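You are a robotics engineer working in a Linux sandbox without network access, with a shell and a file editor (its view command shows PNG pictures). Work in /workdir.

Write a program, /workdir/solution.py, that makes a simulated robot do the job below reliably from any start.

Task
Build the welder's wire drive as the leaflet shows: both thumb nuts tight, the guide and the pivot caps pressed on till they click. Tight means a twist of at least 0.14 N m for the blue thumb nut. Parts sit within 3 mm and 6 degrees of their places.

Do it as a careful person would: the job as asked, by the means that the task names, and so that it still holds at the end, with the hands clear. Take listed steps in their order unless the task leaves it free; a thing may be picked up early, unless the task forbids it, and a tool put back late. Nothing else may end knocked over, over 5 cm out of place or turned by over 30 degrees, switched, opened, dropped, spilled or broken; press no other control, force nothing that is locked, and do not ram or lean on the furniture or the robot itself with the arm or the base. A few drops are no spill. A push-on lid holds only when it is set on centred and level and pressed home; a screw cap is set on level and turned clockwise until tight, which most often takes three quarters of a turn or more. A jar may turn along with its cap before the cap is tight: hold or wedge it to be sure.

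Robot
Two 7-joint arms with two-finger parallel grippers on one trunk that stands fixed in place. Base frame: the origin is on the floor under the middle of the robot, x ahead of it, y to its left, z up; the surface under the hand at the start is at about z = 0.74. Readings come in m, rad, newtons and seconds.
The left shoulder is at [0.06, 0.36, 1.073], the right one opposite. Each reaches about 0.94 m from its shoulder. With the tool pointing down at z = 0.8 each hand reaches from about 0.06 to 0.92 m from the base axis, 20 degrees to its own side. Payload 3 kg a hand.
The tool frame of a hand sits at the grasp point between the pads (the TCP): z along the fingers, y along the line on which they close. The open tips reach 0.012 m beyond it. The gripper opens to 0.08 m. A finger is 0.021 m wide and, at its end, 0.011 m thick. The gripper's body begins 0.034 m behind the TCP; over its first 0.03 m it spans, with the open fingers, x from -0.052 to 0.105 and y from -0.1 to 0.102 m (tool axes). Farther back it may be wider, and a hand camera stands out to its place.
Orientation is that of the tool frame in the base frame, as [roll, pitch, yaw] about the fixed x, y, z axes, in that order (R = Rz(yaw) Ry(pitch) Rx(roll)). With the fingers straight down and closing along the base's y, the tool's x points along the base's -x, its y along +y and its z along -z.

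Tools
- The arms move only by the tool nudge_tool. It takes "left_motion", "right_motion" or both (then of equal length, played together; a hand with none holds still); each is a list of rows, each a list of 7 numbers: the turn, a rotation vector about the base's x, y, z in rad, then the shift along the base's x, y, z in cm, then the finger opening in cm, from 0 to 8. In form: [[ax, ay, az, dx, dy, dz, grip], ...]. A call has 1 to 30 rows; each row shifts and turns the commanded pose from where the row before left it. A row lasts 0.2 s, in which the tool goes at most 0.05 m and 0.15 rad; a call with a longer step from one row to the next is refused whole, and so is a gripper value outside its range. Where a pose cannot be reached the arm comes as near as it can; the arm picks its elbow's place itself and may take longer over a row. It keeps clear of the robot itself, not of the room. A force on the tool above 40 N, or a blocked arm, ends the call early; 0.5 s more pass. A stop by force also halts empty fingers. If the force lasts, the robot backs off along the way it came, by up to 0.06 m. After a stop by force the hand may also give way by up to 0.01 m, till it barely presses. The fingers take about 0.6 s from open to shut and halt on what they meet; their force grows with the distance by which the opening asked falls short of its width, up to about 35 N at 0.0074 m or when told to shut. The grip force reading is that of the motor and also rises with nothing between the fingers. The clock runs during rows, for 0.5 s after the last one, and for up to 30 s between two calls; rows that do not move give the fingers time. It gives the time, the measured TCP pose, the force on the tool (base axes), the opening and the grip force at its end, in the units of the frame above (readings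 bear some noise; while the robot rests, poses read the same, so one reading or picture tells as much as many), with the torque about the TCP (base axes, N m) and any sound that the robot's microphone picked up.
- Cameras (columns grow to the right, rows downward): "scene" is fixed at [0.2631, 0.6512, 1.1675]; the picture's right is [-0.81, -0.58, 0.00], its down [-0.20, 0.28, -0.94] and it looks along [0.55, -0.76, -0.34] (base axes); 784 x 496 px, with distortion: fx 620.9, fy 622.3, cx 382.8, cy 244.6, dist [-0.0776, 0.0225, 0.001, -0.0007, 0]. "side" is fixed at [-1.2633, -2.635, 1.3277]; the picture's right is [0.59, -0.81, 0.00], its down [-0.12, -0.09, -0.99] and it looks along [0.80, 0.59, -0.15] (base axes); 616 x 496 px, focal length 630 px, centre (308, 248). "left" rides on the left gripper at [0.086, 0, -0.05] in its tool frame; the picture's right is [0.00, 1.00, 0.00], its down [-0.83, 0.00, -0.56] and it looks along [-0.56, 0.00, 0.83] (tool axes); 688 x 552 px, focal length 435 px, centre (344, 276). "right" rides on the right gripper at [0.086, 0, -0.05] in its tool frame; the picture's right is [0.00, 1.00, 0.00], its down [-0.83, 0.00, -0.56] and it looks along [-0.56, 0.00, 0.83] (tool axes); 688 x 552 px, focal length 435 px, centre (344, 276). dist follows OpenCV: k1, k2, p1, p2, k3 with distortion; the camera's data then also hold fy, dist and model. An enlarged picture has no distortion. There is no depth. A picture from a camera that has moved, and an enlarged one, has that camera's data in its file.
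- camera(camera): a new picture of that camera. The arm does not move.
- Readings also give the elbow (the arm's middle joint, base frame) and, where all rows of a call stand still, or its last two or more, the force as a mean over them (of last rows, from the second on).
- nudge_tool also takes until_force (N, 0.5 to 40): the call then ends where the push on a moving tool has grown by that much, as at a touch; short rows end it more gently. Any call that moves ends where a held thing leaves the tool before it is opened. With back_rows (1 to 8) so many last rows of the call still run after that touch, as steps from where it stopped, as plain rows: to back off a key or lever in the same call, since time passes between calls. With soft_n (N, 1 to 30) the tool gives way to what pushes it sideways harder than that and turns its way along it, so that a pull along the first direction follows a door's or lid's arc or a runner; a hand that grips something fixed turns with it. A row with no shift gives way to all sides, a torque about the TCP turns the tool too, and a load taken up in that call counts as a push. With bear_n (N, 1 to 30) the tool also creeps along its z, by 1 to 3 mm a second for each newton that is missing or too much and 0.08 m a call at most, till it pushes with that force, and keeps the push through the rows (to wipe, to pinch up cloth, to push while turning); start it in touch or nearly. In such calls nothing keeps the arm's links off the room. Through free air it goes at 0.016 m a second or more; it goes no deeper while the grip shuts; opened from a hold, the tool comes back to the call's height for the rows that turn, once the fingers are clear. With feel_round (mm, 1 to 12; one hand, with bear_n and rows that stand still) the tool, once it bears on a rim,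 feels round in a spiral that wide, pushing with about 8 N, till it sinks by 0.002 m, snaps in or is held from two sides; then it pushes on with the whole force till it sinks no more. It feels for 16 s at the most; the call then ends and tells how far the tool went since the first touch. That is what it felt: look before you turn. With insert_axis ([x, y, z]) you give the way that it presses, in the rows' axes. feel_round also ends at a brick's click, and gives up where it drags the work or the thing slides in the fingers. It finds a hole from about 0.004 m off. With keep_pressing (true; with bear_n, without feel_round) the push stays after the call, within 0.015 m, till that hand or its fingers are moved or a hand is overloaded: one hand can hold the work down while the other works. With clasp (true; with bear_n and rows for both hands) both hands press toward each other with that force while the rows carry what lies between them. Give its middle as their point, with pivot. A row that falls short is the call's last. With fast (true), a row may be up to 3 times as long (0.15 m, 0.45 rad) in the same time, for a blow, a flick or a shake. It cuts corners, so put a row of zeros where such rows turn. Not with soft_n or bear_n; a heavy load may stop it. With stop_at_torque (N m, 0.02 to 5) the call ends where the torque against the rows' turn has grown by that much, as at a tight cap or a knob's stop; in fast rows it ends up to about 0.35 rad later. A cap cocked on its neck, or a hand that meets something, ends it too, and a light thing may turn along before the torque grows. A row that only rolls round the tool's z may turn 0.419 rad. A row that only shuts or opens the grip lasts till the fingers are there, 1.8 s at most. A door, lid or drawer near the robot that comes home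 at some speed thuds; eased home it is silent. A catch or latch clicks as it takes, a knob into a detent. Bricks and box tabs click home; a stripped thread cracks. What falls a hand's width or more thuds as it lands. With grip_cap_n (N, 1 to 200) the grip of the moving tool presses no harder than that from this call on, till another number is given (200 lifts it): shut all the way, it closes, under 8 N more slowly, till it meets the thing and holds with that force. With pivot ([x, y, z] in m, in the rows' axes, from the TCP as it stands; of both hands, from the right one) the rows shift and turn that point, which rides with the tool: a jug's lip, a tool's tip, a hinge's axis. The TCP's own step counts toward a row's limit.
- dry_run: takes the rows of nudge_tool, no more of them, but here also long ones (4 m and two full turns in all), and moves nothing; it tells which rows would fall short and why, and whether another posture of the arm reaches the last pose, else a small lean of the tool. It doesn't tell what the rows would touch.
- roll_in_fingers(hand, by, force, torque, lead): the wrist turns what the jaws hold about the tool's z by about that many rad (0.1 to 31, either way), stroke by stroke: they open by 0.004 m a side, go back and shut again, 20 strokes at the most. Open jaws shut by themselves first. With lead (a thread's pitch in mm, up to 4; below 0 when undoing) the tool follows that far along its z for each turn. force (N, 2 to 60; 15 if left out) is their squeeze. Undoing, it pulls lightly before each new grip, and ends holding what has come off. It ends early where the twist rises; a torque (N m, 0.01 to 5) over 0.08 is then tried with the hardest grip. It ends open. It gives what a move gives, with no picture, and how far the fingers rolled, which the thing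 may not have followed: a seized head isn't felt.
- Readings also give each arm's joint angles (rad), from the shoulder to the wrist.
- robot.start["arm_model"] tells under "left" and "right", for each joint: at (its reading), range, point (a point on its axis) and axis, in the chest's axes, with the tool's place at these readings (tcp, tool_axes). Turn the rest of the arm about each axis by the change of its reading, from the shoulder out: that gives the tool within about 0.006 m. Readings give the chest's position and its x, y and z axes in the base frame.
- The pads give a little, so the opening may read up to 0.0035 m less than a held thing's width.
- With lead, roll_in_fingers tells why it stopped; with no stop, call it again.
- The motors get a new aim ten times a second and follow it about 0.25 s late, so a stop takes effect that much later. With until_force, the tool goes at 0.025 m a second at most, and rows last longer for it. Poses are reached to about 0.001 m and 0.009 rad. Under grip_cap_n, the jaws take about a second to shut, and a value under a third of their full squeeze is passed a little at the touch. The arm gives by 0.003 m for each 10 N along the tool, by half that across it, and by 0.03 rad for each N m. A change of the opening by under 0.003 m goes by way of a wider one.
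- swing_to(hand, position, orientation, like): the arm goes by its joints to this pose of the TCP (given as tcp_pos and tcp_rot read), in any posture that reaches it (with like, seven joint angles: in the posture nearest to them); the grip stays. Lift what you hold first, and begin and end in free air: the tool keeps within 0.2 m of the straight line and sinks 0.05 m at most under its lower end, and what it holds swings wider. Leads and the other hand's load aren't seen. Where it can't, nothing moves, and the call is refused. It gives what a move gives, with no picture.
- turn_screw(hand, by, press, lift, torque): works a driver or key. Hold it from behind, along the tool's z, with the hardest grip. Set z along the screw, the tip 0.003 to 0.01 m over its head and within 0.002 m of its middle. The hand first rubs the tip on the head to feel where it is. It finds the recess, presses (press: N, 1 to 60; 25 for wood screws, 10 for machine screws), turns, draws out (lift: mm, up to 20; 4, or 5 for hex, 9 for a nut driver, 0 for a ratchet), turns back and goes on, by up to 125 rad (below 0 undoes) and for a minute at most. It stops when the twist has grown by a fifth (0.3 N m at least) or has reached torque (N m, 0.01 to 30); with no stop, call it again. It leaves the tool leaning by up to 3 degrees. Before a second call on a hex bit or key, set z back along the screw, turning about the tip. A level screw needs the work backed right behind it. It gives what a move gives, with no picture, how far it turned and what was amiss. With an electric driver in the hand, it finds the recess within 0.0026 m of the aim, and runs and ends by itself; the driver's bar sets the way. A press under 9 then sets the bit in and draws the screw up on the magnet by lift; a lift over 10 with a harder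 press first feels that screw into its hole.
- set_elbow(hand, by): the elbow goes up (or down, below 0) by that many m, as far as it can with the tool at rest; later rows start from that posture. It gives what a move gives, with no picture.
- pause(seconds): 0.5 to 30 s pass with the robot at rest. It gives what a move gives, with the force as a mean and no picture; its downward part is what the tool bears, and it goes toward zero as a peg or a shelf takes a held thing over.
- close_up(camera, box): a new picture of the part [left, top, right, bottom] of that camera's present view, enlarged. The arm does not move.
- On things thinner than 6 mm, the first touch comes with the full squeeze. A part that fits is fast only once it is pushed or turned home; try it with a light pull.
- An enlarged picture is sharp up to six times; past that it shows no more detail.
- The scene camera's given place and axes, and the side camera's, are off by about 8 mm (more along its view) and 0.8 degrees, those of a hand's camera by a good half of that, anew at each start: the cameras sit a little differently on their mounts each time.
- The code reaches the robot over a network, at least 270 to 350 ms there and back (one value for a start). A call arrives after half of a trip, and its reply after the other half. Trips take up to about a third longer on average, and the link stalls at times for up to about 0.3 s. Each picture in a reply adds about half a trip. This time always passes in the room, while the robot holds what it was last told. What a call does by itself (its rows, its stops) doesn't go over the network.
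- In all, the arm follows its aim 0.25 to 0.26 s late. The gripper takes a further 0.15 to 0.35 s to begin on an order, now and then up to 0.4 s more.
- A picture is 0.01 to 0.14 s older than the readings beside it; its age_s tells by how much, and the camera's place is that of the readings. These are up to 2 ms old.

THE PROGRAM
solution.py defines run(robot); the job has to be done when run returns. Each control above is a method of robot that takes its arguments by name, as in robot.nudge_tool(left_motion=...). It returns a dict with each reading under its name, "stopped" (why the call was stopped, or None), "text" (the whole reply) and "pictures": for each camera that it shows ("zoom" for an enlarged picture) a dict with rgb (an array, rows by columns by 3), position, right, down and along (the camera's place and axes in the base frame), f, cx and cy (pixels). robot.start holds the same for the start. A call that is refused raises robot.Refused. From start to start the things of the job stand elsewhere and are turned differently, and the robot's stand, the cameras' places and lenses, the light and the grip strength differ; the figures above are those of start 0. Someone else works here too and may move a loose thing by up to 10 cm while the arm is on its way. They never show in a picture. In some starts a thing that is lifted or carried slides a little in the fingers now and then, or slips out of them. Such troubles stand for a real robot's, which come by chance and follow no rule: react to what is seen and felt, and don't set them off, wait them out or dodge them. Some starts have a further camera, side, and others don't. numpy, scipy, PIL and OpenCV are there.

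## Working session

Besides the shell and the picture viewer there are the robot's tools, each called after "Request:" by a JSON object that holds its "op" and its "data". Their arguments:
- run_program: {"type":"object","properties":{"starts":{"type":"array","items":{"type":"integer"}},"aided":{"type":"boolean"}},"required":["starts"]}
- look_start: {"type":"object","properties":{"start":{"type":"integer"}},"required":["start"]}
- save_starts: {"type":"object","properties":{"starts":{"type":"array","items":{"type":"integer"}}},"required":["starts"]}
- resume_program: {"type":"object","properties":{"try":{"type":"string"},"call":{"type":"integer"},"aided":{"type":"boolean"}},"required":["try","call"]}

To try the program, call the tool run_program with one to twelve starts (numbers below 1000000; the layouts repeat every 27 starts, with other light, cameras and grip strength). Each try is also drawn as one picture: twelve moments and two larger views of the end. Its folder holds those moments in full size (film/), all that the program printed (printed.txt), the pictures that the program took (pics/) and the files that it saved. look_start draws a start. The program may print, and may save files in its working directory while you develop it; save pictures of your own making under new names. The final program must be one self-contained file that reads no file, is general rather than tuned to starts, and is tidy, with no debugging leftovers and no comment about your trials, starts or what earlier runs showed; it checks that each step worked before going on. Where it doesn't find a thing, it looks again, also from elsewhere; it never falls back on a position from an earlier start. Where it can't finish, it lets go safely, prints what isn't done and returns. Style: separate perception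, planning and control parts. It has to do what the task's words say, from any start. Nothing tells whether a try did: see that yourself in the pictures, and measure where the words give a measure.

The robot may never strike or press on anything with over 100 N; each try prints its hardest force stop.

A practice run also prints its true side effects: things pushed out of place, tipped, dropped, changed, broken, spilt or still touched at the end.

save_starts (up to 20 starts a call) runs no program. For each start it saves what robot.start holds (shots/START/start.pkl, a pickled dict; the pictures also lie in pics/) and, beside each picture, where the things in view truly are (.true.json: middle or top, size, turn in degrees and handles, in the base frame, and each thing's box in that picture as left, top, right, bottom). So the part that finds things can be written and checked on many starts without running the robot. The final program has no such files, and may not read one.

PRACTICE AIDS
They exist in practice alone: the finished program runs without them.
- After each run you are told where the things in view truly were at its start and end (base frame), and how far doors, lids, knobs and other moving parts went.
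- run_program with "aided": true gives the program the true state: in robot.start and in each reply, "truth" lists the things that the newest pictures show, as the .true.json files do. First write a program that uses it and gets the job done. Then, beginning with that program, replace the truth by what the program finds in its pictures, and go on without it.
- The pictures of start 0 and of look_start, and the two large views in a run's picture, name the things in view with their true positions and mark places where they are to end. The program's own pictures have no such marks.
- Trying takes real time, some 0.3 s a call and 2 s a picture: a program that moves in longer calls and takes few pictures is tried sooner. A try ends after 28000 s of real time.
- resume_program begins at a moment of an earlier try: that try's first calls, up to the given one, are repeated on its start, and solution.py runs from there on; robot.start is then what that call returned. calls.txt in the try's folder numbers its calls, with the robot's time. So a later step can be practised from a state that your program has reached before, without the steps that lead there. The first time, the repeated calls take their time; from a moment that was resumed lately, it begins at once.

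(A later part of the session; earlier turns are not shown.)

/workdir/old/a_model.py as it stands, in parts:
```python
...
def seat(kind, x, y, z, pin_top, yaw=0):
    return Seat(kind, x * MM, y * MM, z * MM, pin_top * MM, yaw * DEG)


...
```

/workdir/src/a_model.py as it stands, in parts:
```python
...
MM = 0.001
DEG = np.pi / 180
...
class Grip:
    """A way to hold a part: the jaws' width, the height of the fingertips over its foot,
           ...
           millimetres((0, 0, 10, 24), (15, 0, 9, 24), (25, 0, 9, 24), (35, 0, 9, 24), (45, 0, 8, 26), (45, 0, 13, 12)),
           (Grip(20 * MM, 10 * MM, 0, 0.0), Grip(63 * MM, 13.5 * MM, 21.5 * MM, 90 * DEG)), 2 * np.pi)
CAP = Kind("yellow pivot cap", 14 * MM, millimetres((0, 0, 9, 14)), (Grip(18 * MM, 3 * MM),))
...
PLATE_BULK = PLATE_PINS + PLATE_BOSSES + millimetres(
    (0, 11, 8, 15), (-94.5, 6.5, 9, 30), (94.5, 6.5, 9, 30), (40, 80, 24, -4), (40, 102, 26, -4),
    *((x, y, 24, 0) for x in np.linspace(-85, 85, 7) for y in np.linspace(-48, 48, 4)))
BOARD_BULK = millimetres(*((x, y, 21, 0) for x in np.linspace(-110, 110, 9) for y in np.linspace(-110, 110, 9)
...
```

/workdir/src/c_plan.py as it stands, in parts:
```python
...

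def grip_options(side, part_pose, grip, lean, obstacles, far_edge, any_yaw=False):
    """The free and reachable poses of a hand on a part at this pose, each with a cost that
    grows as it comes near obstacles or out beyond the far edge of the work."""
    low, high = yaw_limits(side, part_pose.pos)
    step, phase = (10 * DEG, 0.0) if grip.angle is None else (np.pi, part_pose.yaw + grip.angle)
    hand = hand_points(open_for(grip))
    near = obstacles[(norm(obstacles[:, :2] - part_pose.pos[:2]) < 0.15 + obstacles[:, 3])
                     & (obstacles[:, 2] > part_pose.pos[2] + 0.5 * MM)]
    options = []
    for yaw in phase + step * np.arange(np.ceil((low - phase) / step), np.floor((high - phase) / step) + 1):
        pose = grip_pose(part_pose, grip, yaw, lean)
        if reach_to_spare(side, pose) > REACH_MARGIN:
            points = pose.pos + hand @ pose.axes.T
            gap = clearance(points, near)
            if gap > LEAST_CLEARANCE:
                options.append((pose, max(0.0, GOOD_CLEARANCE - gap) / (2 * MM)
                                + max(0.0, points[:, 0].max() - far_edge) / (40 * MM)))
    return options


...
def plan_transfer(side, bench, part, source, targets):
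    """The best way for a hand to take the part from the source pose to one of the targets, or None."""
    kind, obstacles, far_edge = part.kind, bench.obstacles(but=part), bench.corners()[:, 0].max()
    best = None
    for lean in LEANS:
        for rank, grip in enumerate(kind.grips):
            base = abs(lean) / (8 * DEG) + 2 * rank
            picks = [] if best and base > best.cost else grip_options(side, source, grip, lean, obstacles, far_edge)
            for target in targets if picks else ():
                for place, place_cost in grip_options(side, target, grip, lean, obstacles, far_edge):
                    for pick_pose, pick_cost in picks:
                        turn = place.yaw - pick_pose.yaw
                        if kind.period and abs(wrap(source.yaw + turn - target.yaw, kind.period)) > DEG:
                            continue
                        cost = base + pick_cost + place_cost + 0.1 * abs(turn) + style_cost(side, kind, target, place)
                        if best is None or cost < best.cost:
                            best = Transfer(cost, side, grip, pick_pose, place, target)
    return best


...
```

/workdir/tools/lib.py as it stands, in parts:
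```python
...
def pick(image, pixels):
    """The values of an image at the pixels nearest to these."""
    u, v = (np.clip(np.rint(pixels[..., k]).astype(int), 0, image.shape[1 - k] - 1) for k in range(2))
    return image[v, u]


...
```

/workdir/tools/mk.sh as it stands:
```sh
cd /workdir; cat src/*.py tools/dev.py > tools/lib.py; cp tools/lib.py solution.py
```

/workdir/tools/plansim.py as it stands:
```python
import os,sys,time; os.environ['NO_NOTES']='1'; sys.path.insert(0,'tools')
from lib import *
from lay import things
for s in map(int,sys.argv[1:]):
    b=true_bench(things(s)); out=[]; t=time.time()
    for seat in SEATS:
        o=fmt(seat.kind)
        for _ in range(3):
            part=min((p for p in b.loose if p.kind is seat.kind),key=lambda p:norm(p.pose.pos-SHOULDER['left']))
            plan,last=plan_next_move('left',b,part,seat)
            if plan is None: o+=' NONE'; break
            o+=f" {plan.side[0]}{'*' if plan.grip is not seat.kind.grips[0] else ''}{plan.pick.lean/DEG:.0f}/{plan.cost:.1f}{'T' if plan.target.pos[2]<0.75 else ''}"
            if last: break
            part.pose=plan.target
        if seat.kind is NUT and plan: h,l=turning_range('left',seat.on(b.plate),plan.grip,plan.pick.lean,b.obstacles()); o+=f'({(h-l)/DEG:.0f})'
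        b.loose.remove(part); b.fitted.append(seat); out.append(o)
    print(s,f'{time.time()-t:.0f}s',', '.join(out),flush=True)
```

View /workdir/v/a.png

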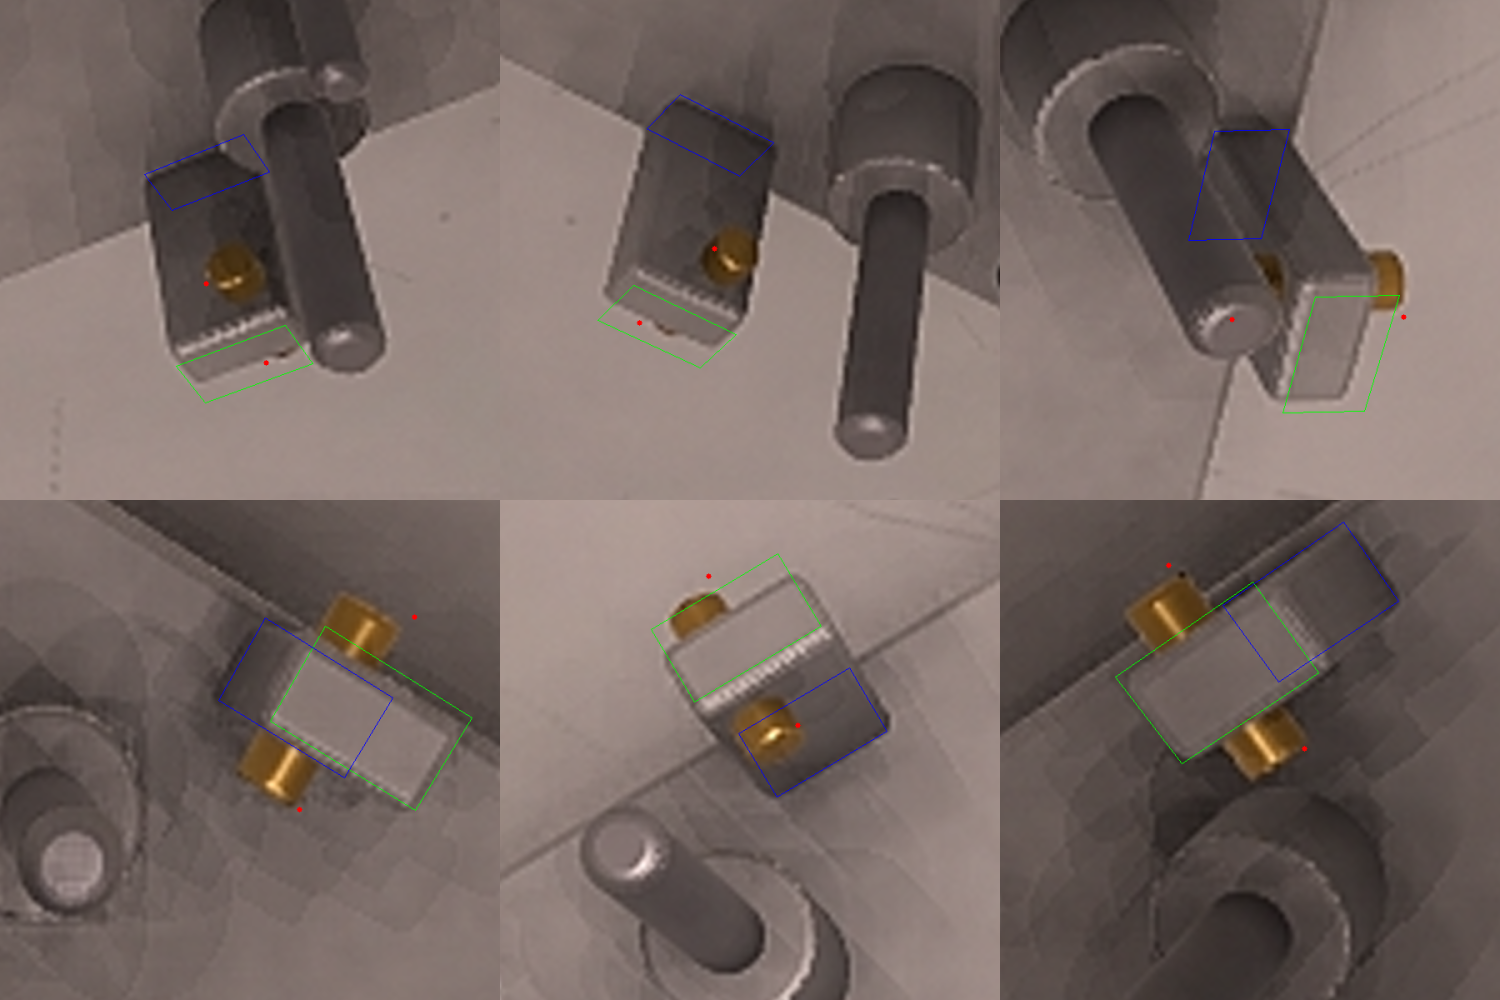

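```bash
cd /workdir; python3 - <<'E'
s=open('src/a_model.py').read()
s=s.replace("    (0, 11, 8, 15), (-94.5, 6.5, 9, 30), (94.5, 6.5, 9, 30), (40, 80, 24, -4), (40, 102, 26, -4),\n","    (0, 11, 8, 15), (40, 80, 24, -4), (40, 102, 26, -4),\n    *((sign * x, *rest) for sign in (-1, 1) for x, *rest in ((94, 4, 4.5, 28), (94, 12, 4.5, 28), (89, 8, 2.5, 24.5))),\n")
s=s.replace("(Grip(20 * MM, 10 * MM, 0, 0.0), Grip(63 * MM, 13.5 * MM, 21.5 * MM, 90 * DEG)), 2 * np.pi)","(Grip(20 * MM, 12 * MM, 0, 0.0), Grip(15 * MM, 13.5 * MM, 34 * MM, 0.0),\n            Grip(63 * MM, 13.5 * MM, 21.5 * MM, 90 * DEG)), 2 * np.pi)")
open('src/a_model.py','w').write(s)
s=open('src/c_plan.py').read()
s=s.replace("base = abs(lean) / (8 * DEG) + 2 * rank","base = abs(lean) / (8 * DEG) + 2 * (rank > 0)")
s=s.replace(", far_edge, any_yaw=False):",", far_edge):")
open('src/c_plan.py','w').write(s)
s=open('tools/plansim.py').read()
s=s.replace("{'*' if plan.grip is not seat.kind.grips[0] else ''}","{'*'*seat.kind.grips.index(plan.grip)}").replace("/{plan.cost:.1f}","{'!' if plan.cost-abs(plan.pick.lean)/8/DEG-2*(plan.grip is not seat.kind.grips[0])>1.5 else ''}")
open('tools/plansim.py','w').write(s)
E
sh tools/mk.sh; python3 tools/plansim.py $(seq 0 13) > /tmp/a.txt & python3 tools/plansim.py $(seq 14 26) > /tmp/b.txt; wait; cat /tmp/a.txt /tmp/b.txt | sed 's/(295)//g'
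```

```text
0 15s gear l4, gear r-20T l0, pinion l4, guide r0 l0, roll l12, roll r0 l0, nut l8, nut r-4 l0, arm r**-20T l0, arm NONE, cap r0 l0, cap r0 l0
1 7s gear l0, gear l0, pinion l0, guide l0, roll l0, roll l8, nut l0, nut r0 l0, arm l**12 l0, arm r8! l0, cap l0, cap r0 l0
2 7s gear l0, gear r0 l0, pinion l0, guide r0 l0, roll l4, roll r0 l0, nut l8, nut r0 l0, arm r12! l0!, arm r0 l0, cap l0, cap r0 l0
3 10s gear l0, gear l0, pinion l0, guide l0, roll l4, roll r0 l0, nut l0, nut r0 l0, arm r**-28! l0!, arm r**8 l0, cap r0 l0, cap r4 l0
4 8s gear l0, gear l0, pinion l0, guide r12 l0, roll l0, roll r0 l0, nut l0, nut l0, arm l**-32 l0, arm r*4 l0, cap l4, cap r0 l0
5 7s gear l4, gear l4, pinion l0, guide r-24 l0, roll l0, roll l4, nut l0, nut l4, arm r**-40 l0, arm r0 l0, cap l0, cap r0 l0
6 9s gear l0, gear l8, pinion l4, guide r0 l0, roll r0 l0, roll r0 l0, nut r0 l0, nut r0 l0, arm r0 l4!, arm r8! l0, cap r0 l4, cap r0 l0
7 5s gear l4, gear l8, pinion l0, guide l8, roll l4, roll r0 l0, nut l8, nut r0 l0, arm r**12 l0, arm r0 l0, cap r0 l0, cap r0 l0
8 5s gear l4, gear l-4, pinion l0, guide r12! l0, roll l4, roll r0 l0, nut l4, nut r0 l0, arm l4!, arm r8! l0, cap r0 l0, cap r0 l0
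9 4s gear l4, gear l0, pinion l0, guide l0, roll l0, roll l0, nut l0, nut l4, arm l0!, arm r0! l0, cap l0, cap r0 l0
10 7s gear l0, gear l-4, pinion l0, guide l8, roll l-8, roll r0 l0, nut l8, nut r0 l0, arm l**-16 l0, arm r**-20! l0, cap l0, cap r-20! l0
11 7s gear l0, gear l4, pinion l0, guide l0, roll l0, roll l0, nut l0, nut l8, arm l**12 l0, arm r4! l0, cap l4, cap r0 l0
12 7s gear l-4, gear l0, pinion l0, guide l0, roll l0, roll l0, nut l0, nut r0 l0, arm l**-16! l0!, arm r0 l0, cap l8, cap l12
13 8s gear l4, gear l4, pinion r0 l0, guide l4, roll r0 l0, roll r0 l0, nut r0 l0, nut r0 l0, arm r-4 l0, arm r**12 l0, cap r0 l0, cap r-16! l0
14 6s gear l0, gear l-4, pinion l0, guide r0 l0, roll l0, roll l0, nut l0, nut l0, arm r0 l0, arm l**-32! l0, cap l0, cap l4
15 7s gear l0, gear l8, pinion l0, guide r0 l0, roll l12, roll r0 l0, nut r0 l0, nut r0 l0, arm r4! l0, arm r0! l0, cap r0 l0, cap r0 l0
16 10s gear l4, gear l0!, pinion l8, guide l0, roll l0, roll r0 l0, nut l-4(135), nut r0 l0, arm l**-20 l0, arm r**12 l0, cap r0 l0, cap r0 l0
17 9s gear l0, gear l8, pinion l0, guide r0 l0, roll l0, roll r0 l0, nut l4, nut r0 l0, arm r-20 l0, arm r**8 l4, cap r0 l0, cap r0 l4
18 11s gear l0, gear l0, pinion l0, guide l8, roll r0 l0, roll r0 l0, nut r0 l0, nut r0 l0, arm NONE, arm r8! l0, cap l0, cap r0 l0
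19 6s gear l4, gear l0, pinion l0, guide l0, roll l0, roll l0, nut l0, nut l0, arm l**-16! l0, arm r0! l0, cap l0, cap r0 l0
20 10s gear l-4, gear l12, pinion l0, guide r*4 l0, roll r0 l0, roll r0 l0, nut r0 l0, nut r0 l0, arm r**-20! l0!, arm r12 l4!, cap r0 l0, cap r0 l4
21 4s gear l-4, gear l0, pinion l0, guide r0 l0, roll l12, roll r0 l0, nut l0, nut l8, arm l0!, arm r**-16 l0, cap l0, cap r8 l0
22 11s gear l-4, gear l0, pinion l0, guide l0, roll l0, roll r0 l0, nut l4, nut r0 l0, arm l**-28 l0!, arm r**12 l**-40!, cap r0 l0, cap r0 l8
23 5s gear l0, gear l0, pinion l0, guide r0 l0, roll l0, roll l0, nut l0, nut l0, arm l**-16! l0, arm r8! l0, cap l0, cap l12
24 4s gear l4, gear l0, pinion l0, guide l0, roll l0, roll r0 l0, nut l0, nut l8, arm l4!, arm r8! l0, cap r0 l0, cap r0 l0
25 7s gear l0, gear l0, pinion l0, guide r0 l0, roll l8, roll r0 l0, nut l8, nut r0 l0, arm r**-32! l0, arm r**12 l0, cap l12, cap r0 l0
26 10s gear l0, gear l8, pinion l4, guide r4 l0, roll l0, roll l-16, nut l4, nut r0 l8(100), arm r**-32 l0, arm r8 l-16!, cap l0, cap r0 l12
```

Request:
{"op": "run_program", "data": {"starts": [9,1,11,24]}}

```text
start 9: the program ran to its end; ended at 568 s after 214 calls; force stops 0; side effects: wd arm0 is still touched; picture: runs/012_start9/film.png
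truly, at the start (base frame, m): drive plate middle [0.654, 0.286, 0.787], turned -78.0 degrees; brass pinion middle [0.608, 0.005, 0.77], turned -53.0 degrees; black roll gear middle [0.6, 0.092, 0.768], turned -102.0 degrees; silver feed roll middle [0.624, -0.095, 0.766], turned -87.0 degrees; red pressure arm middle [0.797, 0.081, 0.773], turned -87.0 degrees; black roll gear middle [0.699, 0.084, 0.768], turned -87.0 degrees; silver feed roll middle [0.684, -0.101, 0.766], turned 10.0 degrees; red pressure arm middle [0.799, -0.067, 0.773], turned 96.0 degrees; blue thumb nut middle [0.694, 0.024, 0.77], turned 10.0 degrees; yellow pivot cap middle [0.724, -0.036, 0.767], turned -170.0 degrees; blue thumb nut middle [0.782, 0.005, 0.77], turned -38.0 degrees; yellow pivot cap middle [0.757, -0.098, 0.767], turned -87.0 degrees; white wire guide middle [0.735, 0.035, 0.774], turned -63.0 degrees; drive parts board middle [0.709, -0.001, 0.75], turned -87.0 degrees
truly, at the end (base frame, m): drive plate middle [0.653, 0.286, 0.787], turned -78.0 degrees; brass pinion middle [0.594, 0.273, 0.796], turned -53.0 degrees; black roll gear middle [0.624, 0.249, 0.794], turned -102.0 degrees; silver feed roll middle [0.611, 0.308, 0.808], turned -96.0 degrees; red pressure arm middle [0.506, 0.41, 0.973], turned 2.0 degrees; black roll gear middle [0.611, 0.308, 0.794], turned -75.0 degrees; silver feed roll middle [0.624, 0.249, 0.808], turned 11.0 degrees; red pressure arm middle [0.799, -0.067, 0.773], turned 96.0 degrees; blue thumb nut middle [0.611, 0.308, 0.824], turned -69.0 degrees; yellow pivot cap middle [0.724, -0.036, 0.767], turned -170.0 degrees; blue thumb nut middle [0.624, 0.249, 0.824], turned -66.0 degrees; yellow pivot cap middle [0.757, -0.098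, 0.767], turned -87.0 degrees; white wire guide middle [0.635, 0.282, 0.806], turned -76.0 degrees
Not done: the red pressure arm at (-75, 24) mm on the plate won't go down

start 1: the program ran to its end; ended at 822 s after 311 calls; force stops 0; side effects: none; picture: runs/012_start1/film.png
truly, at the start (base frame, m): drive plate middle [0.646, 0.218, 0.787], turned 90.0 degrees; brass pinion middle [0.628, -0.066, 0.77], turned -90.0 degrees; black roll gear middle [0.619, 0.033, 0.768], turned 163.0 degrees; silver feed roll middle [0.628, -0.151, 0.766], turned -90.0 degrees; red pressure arm middle [0.809, 0.015, 0.773], turned -90.0 degrees; black roll gear middle [0.712, 0.024, 0.768], turned -90.0 degrees; silver feed roll middle [0.698, -0.151, 0.766], turned -90.0 degrees; red pressure arm middle [0.81, -0.095, 0.773], turned -90.0 degrees; blue thumb nut middle [0.702, -0.033, 0.77], turned 115.0 degrees; yellow pivot cap middle [0.673, -0.097, 0.767], turned -15.0 degrees; blue thumb nut middle [0.761, -0.16, 0.77], turned -118.0 degrees; yellow pivot cap middle [0.752, -0.117, 0.767], turned 38.0 degrees; white wire guide middle [0.617, -0.021, 0.774], turned -78.0 degrees; drive parts board middle [0.718, -0.061, 0.75], turned -90.0 degrees
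truly, at the end (base frame, m): drive plate middle [0.649, 0.216, 0.787], turned 92.0 degrees; brass pinion middle [0.71, 0.218, 0.796], turned -84.0 degrees; black roll gear middle [0.687, 0.187, 0.794], turned 163.0 degrees; silver feed roll middle [0.687, 0.187, 0.808], turned -88.0 degrees; red pressure arm middle [0.809, 0.015, 0.773], turned -90.0 degrees; black roll gear middle [0.685, 0.247, 0.794], turned -68.0 degrees; silver feed roll middle [0.685, 0.247, 0.808], turned -108.0 degrees; red pressure arm middle [0.655, 0.165, 0.815], turned 92.0 degrees; blue thumb nut middle [0.687, 0.187, 0.824], turned 25.0 degrees; yellow pivot cap middle [0.673, -0.097, 0.767], turned -15.0 degrees; blue thumb nut middle [0.685, 0.247, 0.824], turned 0.0 degrees; yellow pivot cap middle [0.752, -0.117, 0.767], turned 38.0 degrees; white wire guide middle [0.667, 0.216, 0.807], turned -88.0 degrees
Not done: the red pressure arm at (75, 24) mm on the plate couldn't be fitted

start 11: the program ran to its end; ended at 382 s after 131 calls; force stops 0; side effects: none; picture: runs/012_start11/film.png
truly, at the start (base frame, m): drive plate middle [0.668, 0.254, 0.787], turned -94.0 degrees; brass pinion middle [0.617, -0.09, 0.77], turned 34.0 degrees; black roll gear middle [0.639, 0.024, 0.768], turned -94.0 degrees; silver feed roll middle [0.64, -0.165, 0.766], turned 43.0 degrees; red pressure arm middle [0.821, 0.021, 0.773], turned 77.0 degrees; black roll gear middle [0.715, 0.033, 0.768], turned -121.0 degrees; silver feed roll middle [0.69, -0.107, 0.766], turned 55.0 degrees; red pressure arm middle [0.807, -0.107, 0.773], turned -94.0 degrees; blue thumb nut middle [0.701, -0.048, 0.77], turned -93.0 degrees; yellow pivot cap middle [0.819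, -0.175, 0.767], turned -162.0 degrees; blue thumb nut middle [0.745, -0.073, 0.77], turned -94.0 degrees; yellow pivot cap middle [0.772, -0.012, 0.767], turned -6.0 degrees; white wire guide middle [0.651, -0.043, 0.774], turned 23.0 degrees; drive parts board middle [0.718, -0.066, 0.75], turned -94.0 degrees
truly, at the end (base frame, m): drive plate middle [0.668, 0.254, 0.787], turned -94.0 degrees; brass pinion middle [0.607, 0.258, 0.796], turned 34.0 degrees; black roll gear middle [0.633, 0.287, 0.794], turned -96.0 degrees; silver feed roll middle [0.64, -0.165, 0.766], turned 43.0 degrees; red pressure arm middle [0.821, 0.021, 0.773], turned 77.0 degrees; black roll gear middle [0.629, 0.226, 0.794], turned -126.0 degrees; silver feed roll middle [0.69, -0.107, 0.766], turned 55.0 degrees; red pressure arm middle [0.807, -0.107, 0.773], turned -94.0 degrees; blue thumb nut middle [0.701, -0.048, 0.77], turned -93.0 degrees; yellow pivot cap middle [0.819, -0.175, 0.767], turned -162.0 degrees; blue thumb nut middle [0.745, -0.073, 0.77], turned -94.0 degrees; yellow pivot cap middle [0.772, -0.012, 0.767], turned -6.0 degrees; white wire guide middle [0.651, -0.043, 0.774], turned 25.0 degrees
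Not done: the white wire guide at (0, 11) mm on the plate couldn't be fitted

start 24: the program ran to its end; ended at 855 s after 325 calls; force stops 0; side effects: none; picture: runs/012_start24/film.png
truly, at the start (base frame, m): drive plate middle [0.684, 0.312, 0.787], turned -116.0 degrees; brass pinion middle [0.625, -0.097, 0.77], turned -81.0 degrees; black roll gear middle [0.6, -0.014, 0.768], turned 76.0 degrees; silver feed roll middle [0.638, -0.181, 0.766], turned -81.0 degrees; red pressure arm middle [0.793, 0.011, 0.773], turned -81.0 degrees; black roll gear middle [0.696, 0.005, 0.768], turned -81.0 degrees; silver feed roll middle [0.708, -0.171, 0.766], turned -81.0 degrees; red pressure arm middle [0.81, -0.098, 0.773], turned -81.0 degrees; blue thumb nut middle [0.685, -0.088, 0.77], turned -81.0 degrees; yellow pivot cap middle [0.819, -0.17, 0.767], turned -54.0 degrees; blue thumb nut middle [0.742, -0.079, 0.77], turned -81.0 degrees; yellow pivot cap middle [0.77, -0.171, 0.767], turned -81.0 degrees; white wire guide middle [0.753, -0.027, 0.774], turned -81.0 degrees; drive parts board middle [0.714, -0.079, 0.75], turned -81.0 degrees
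truly, at the end (base frame, m): drive plate middle [0.684, 0.313, 0.787], turned -116.0 degrees; brass pinion middle [0.63, 0.339, 0.796], turned -81.0 degrees; black roll gear middle [0.664, 0.356, 0.794], turned 76.0 degrees; silver feed roll middle [0.664, 0.356, 0.808], turned -77.0 degrees; red pressure arm middle [0.703, 0.36, 0.815], turned -114.0 degrees; black roll gear middle [0.638, 0.301, 0.794], turned -82.0 degrees; silver feed roll middle [0.638, 0.302, 0.808], turned -82.0 degrees; red pressure arm middle [0.658, 0.269, 0.815], turned 64.0 degrees; blue thumb nut middle [0.664, 0.356, 0.824], turned -145.0 degrees; yellow pivot cap middle [0.818, -0.17, 0.767], turned -52.0 degrees; blue thumb nut middle [0.638, 0.302, 0.824], turned -142.0 degrees; yellow pivot cap middle [0.77, -0.17, 0.767], turned -82.0 degrees; white wire guide middle [0.668, 0.321, 0.806], turned -118.0 degrees
Not done: the yellow pivot cap at (-75, 24) mm on the plate couldn't be fitted
```

```bash
cd /workdir; grep -v '^pic\|^locate' runs/012_start9/notes.txt | cut -c1-250 | sed -n 1,95p | grep -v "^play .*{} "
```

```text
plate score 0.35 [0, 1]
plate score 0.25 [0, 1, 3]
plate score 0.27 [0, 1, 2]
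plate score 0.43 [0, 1, 3]
plate score 0.15 [0, 1, 2]
plate score 0.69 [0, 1, 2, 3]
plate score 0.22 [0, 1, 2, 3]
calibrated [ 2.64 -1.49  9.74] [-0.14  0.25  0.42] [624.14 280.37 786.27] -78.49 0.17
sightings [12, 11, 12, 12]
sightings [12, 11, 12, 12]
calibrated [ 2.05  2.74 -0.93] [0.41 0.04 0.25] 12 0.21
stock board [709.  -2. 760.] n=12 missing [] roll[625. -96. 760.] roll[ 684. -102.  760.] nut[782.   3. 760.] nut[694.  23. 760.] arm[796. 103. 760.] arm[802. -92. 760.] cap[757. -99. 760.] guide[736.  34. 760.] cap[725. -37. 760.] pinion[608.   4. 7
stock board [710.  -1. 760.] n=12 missing [] roll[625. -96. 760.] roll[ 684. -102.  760.] nut[782.   3. 760.] nut[694.  23. 760.] arm[796. 103. 760.] arm[802. -92. 760.] cap[757. -99. 760.] guide[736.  34. 760.] cap[725. -37. 760.] pinion[608.   4. 7
PLAN gear left cost 0.9 w48 lean 4 yaw 70->90 at [600.  91. 775.] to [610. 308. 786.] True
play l t77.0 p[598.   91.4 788.4] y70 F[-1.6, -2.0, 4.2] M[-0.28, -0.12, -0.16] o56.2 g0.1 stopped in row 22 (left hand): the force on the tool changed by as much as was asked; the commanded pose now lies on the row's line, as far along as the tool g
SETBACK the fingers met something beside the black roll gear
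PLAN gear left cost 0.8 w48 lean 4 yaw 80->90 at [700.  83. 775.] to [610. 308. 786.] True
play l t86.0 p[697.8  84.  775.2] y80 F[-0.2, -0.1, 0.7] M[0.04, 0.01, 0.04] o56.2 g0.1  {'until_force': 6} [ 0.17  0.15 -0.23]
hold [  1.46   0.02 -15.27] -80.06
hand score 0.65 [0. 0. 0.]
plate score 0.15 []
plate score 0.62 [0, 1, 3]
plate [-0.25  0.05  0.  ] -0.00
plate score 0.15 []
plate score 0.62 [0, 1, 3]
plate [-0.05 -0.09  0.  ] -0.01
plate score 0.15 []
plate score 0.62 [0, 1, 3]
plate [-0.01 -0.24  0.  ] -0.05
hand score 0.54 [0. 0. 0.]
slide [-0.08 -0.54 -0.29] 2.26
play l t123.7 p[610.9 305.8 930.6] y90 F[-0.4, -0.3, -0.4] M[0.02, -0.01, -0.04] o46.7 g30.4  {'until_force': 6} [ 0.86 -0.68 -0.1 ]
play l t128.9 p[611.1 306.7 828.1] y90 F[0.7, -0.5, -0.9] M[-0.01, 0.0, 0.04] o46.7 g30.1 stopped in row 22 (left hand): the force on the tool changed by as much as was asked; the commanded pose now lies on the row's line, as far along as the tool go
height 26.56 off [1.06 0.22]
play l t136.9 p[609.9 309.  800.3] y90 F[0.2, -0.5, 0.7] M[-0.03, -0.03, -0.02] o46.7 g29.6 the left tool went since the first touch: [-0.0013, 0.0023, -0.0269] stopped in row 5 (left hand): it sank and bears again, or is held from two sides; the com
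height -1.24 off [-0.14  2.52]
FITTED gear None
stock board [709.  -2. 760.] n=11 missing [] roll[ 684. -102.  760.] roll[625. -96. 760.] nut[782.   3. 760.] nut[694.  22. 760.] arm[802. -92. 760.] arm[796. 103. 760.] cap[757. -99. 760.] cap[725. -37. 760.] guide[736.  33. 760.] pinion[609.   4. 7
PLAN gear left cost 0.6 w48 lean 0 yaw -60->-60 at [628.  78. 775.] to [622. 249. 786.] True
play l t168.1 p[625.8  79.4 774.5] y-60 F[-0.1, -0.7, 0.4] M[0.06, -0.01, -0.01] o56.3 g0.2  {'until_force': 6} [ 0.15  0.41 -0.3 ]
hold [ -0.03   0.02 -14.1 ] 60.02
hand score 0.62 [ 3.5  0.  -1.5]
plate score 0.36 [1, 2]
plate [0.79 0.09 0.  ] 0.06
hand score 0.63 [ 3.   0.  -1.5]
slide [ 0.12  0.01 -0.06] -0.05
play l t179.9 p[622.2 249.4 826.4] y-60 F[0.8, 0.5, -0.3] M[-0.02, -0.01, -0.03] o46.8 g30.2 stopped in row 15 (left hand): the force on the tool changed by as much as was asked; the commanded pose now lies on the row's line, as far along as the tool
height 26.00 off [-0.53  0.28]
play l t187.1 p[622.1 248.8 799.8] y-60 F[1.2, -0.6, -0.5] M[-0.05, 0.01, -0.02] o46.8 g29.3 the left tool went since the first touch: [-0.0005, -0.0002, -0.0004] stopped in row 5 (left hand): it sank and bears again, or is held from two sides; the c
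height -0.60 off [-0.63 -0.32]
seat score 0.29 -2.40 78.49
FITTED gear -2.40
PLAN pinion left cost 1.3 w18 lean 0 yaw -20->-20 at [609.   4. 785.] to [593. 274. 786.] True
play l t199.8 p[607.    4.8 784.2] y-20 F[-0.2, -0.1, 0.8] M[0.02, 0.01, -0.01] o26.9 g0.0  {'until_force': 6} [ 0.9  -0.38 -0.55]
hold [  0.02   0.1  -24.05] 19.80
hand score 0.48 [ 0.5  0.  -0.5]
plate score 0.32 [0, 1, 3]
plate [-0.36  0.36  0.  ] -0.04
hand score 0.53 [ 1.5  0.  -1. ]
slide [0.09 0.04 0.06] 0.70
```

```bash
cd /workdir; for s in 9 1 11 24; do echo == $s; grep '^SETBACK\|^FITTED\|^slide\|^calibrated' runs/012_start$s/notes.txt | cut -c1-110 | uniq | sed 's/^slide//' | tr '\n' ';'; echo; done
```

```text
== 9
calibrated [ 2.64 -1.49  9.74] [-0.14  0.25  0.42] [624.14 280.37 786.27] -78.49 0.17;calibrated [ 2.05  2.74 -0.93] [0.41 0.04 0.25] 12 0.21;SETBACK the fingers met something beside the black roll gear; [-0.08 -0.54 -0.29] 2.26;FITTED gear None; [ 0.12  0.01 -0.06] -0.05;FITTED gear -2.40; [0.09 0.04 0.06] 0.70;FITTED pinion -0.80; [-3.68 -0.19  1.96] -1.03;FITTED guide 0.80; [ 0.85 -0.44 -0.57] -0.49;FITTED roll 0.40; [ 1.96 -0.23 -0.67] 0.72;FITTED roll -0.80; [-7.84 -0.04  0.46] -1.57;FITTED nut 0.40; [ 5.87 -0.2  -1.45] 3.02;FITTED nut 1.20; [ 0.39 -0.03 -0.02] 2.10;SETBACK the red pressure arm at (-75, 24) mm on the plate won't go down;
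== 1
calibrated [ 5.03 -3.44  3.59] [ 0.    0.46 -0.13] [674.44 219.52 785.64] 90.15 0.15;calibrated [-2.22  3.91 -0.18] [ 0.61 -0.01 -0.08] 12 0.15; [ 0.18 -0.71 -0.11] -0.11;FITTED gear 0.40; [ 1.05 -0.11 -0.48] -0.71;FITTED gear None;SETBACK the fingers met something beside the brass pinion; [ 0.01 -0.04 -0.18] 0.00;FITTED pinion -0.40; [ 1.03 -0.1  -0.37] 0.09;FITTED guide 0.40; [ 2.19 -0.36 -1.22] -1.17;FITTED roll 0.80; [ 2.46  0.02 -0.6 ] 0.41;FITTED roll 0.80; [ 0.82 -0.02 -0.39] -0.25;FITTED nut None; [ 5.49  0.01 -2.31] 2.88; [ 0.5  -0.22 -0.42] -0.19;FITTED nut 0.80;SETBACK the red pressure arm wasn't gripped well; [-0.65 -0.04  0.14] 0.49; [-0.6  0.1  0.3] 0.56;FITTED arm None;SETBACK the red pressure arm wasn't gripped well;
== 11
calibrated [ 4.45 -1.12  0.75] [-0.14 -0.19  0.28] [638.35 255.98 786.16] -94.06 0.13;calibrated [-1.96 -1.69  4.8 ] [ 0.43 -0.21  0.15] 12 0.22; [-0.45  0.02  0.18] 0.60;FITTED gear 1.60; [ 0.81 -0.07 -0.22] 3.64;FITTED gear None; [ 0.57  0.08 -0.4 ] -0.77;FITTED pinion -1.20;SETBACK the white wire guide wasn't gripped well;
== 24
calibrated [1.34 5.99 3.15] [-0.34 -0.67 -0.38] [657.03 325.44 785.69] -115.67 0.22;calibrated [-1.88 -0.22 -0.55] [ 0.25 -0.65  0.01] 12 0.23; [ 0.48 -0.07 -0.41] -0.42;FITTED gear 0.00; [ 0.29 -0.03 -0.52] -0.05;FITTED gear None; [ 2.37 -0.03 -1.54] 0.24;FITTED pinion -0.80; [ 2.21 -0.05  6.41] 2.17;FITTED guide 0.00; [ 1.89 -0.02 -0.91] 0.81;FITTED roll 0.00; [ 1.81  0.04 -0.77] 1.06; [ 1.9  -0.1  -1.08] 0.39;FITTED roll -0.40; [-0.72 -0.19  0.52] 0.86;FITTED nut 0.00;SETBACK the blue thumb nut wasn't gripped well; [ 7.62 -0.06 -3.33] 1.71;FITTED nut 0.00; [ 3.03  0.58 -2.05] 2.66;FITTED arm 6.40; [-0.36 -0.15  0.62] 0.04; [-0.27  0.07  0.21] 0.44;FITTED arm None;SETBACK the yellow pivot cap wasn't gripped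 well;
```

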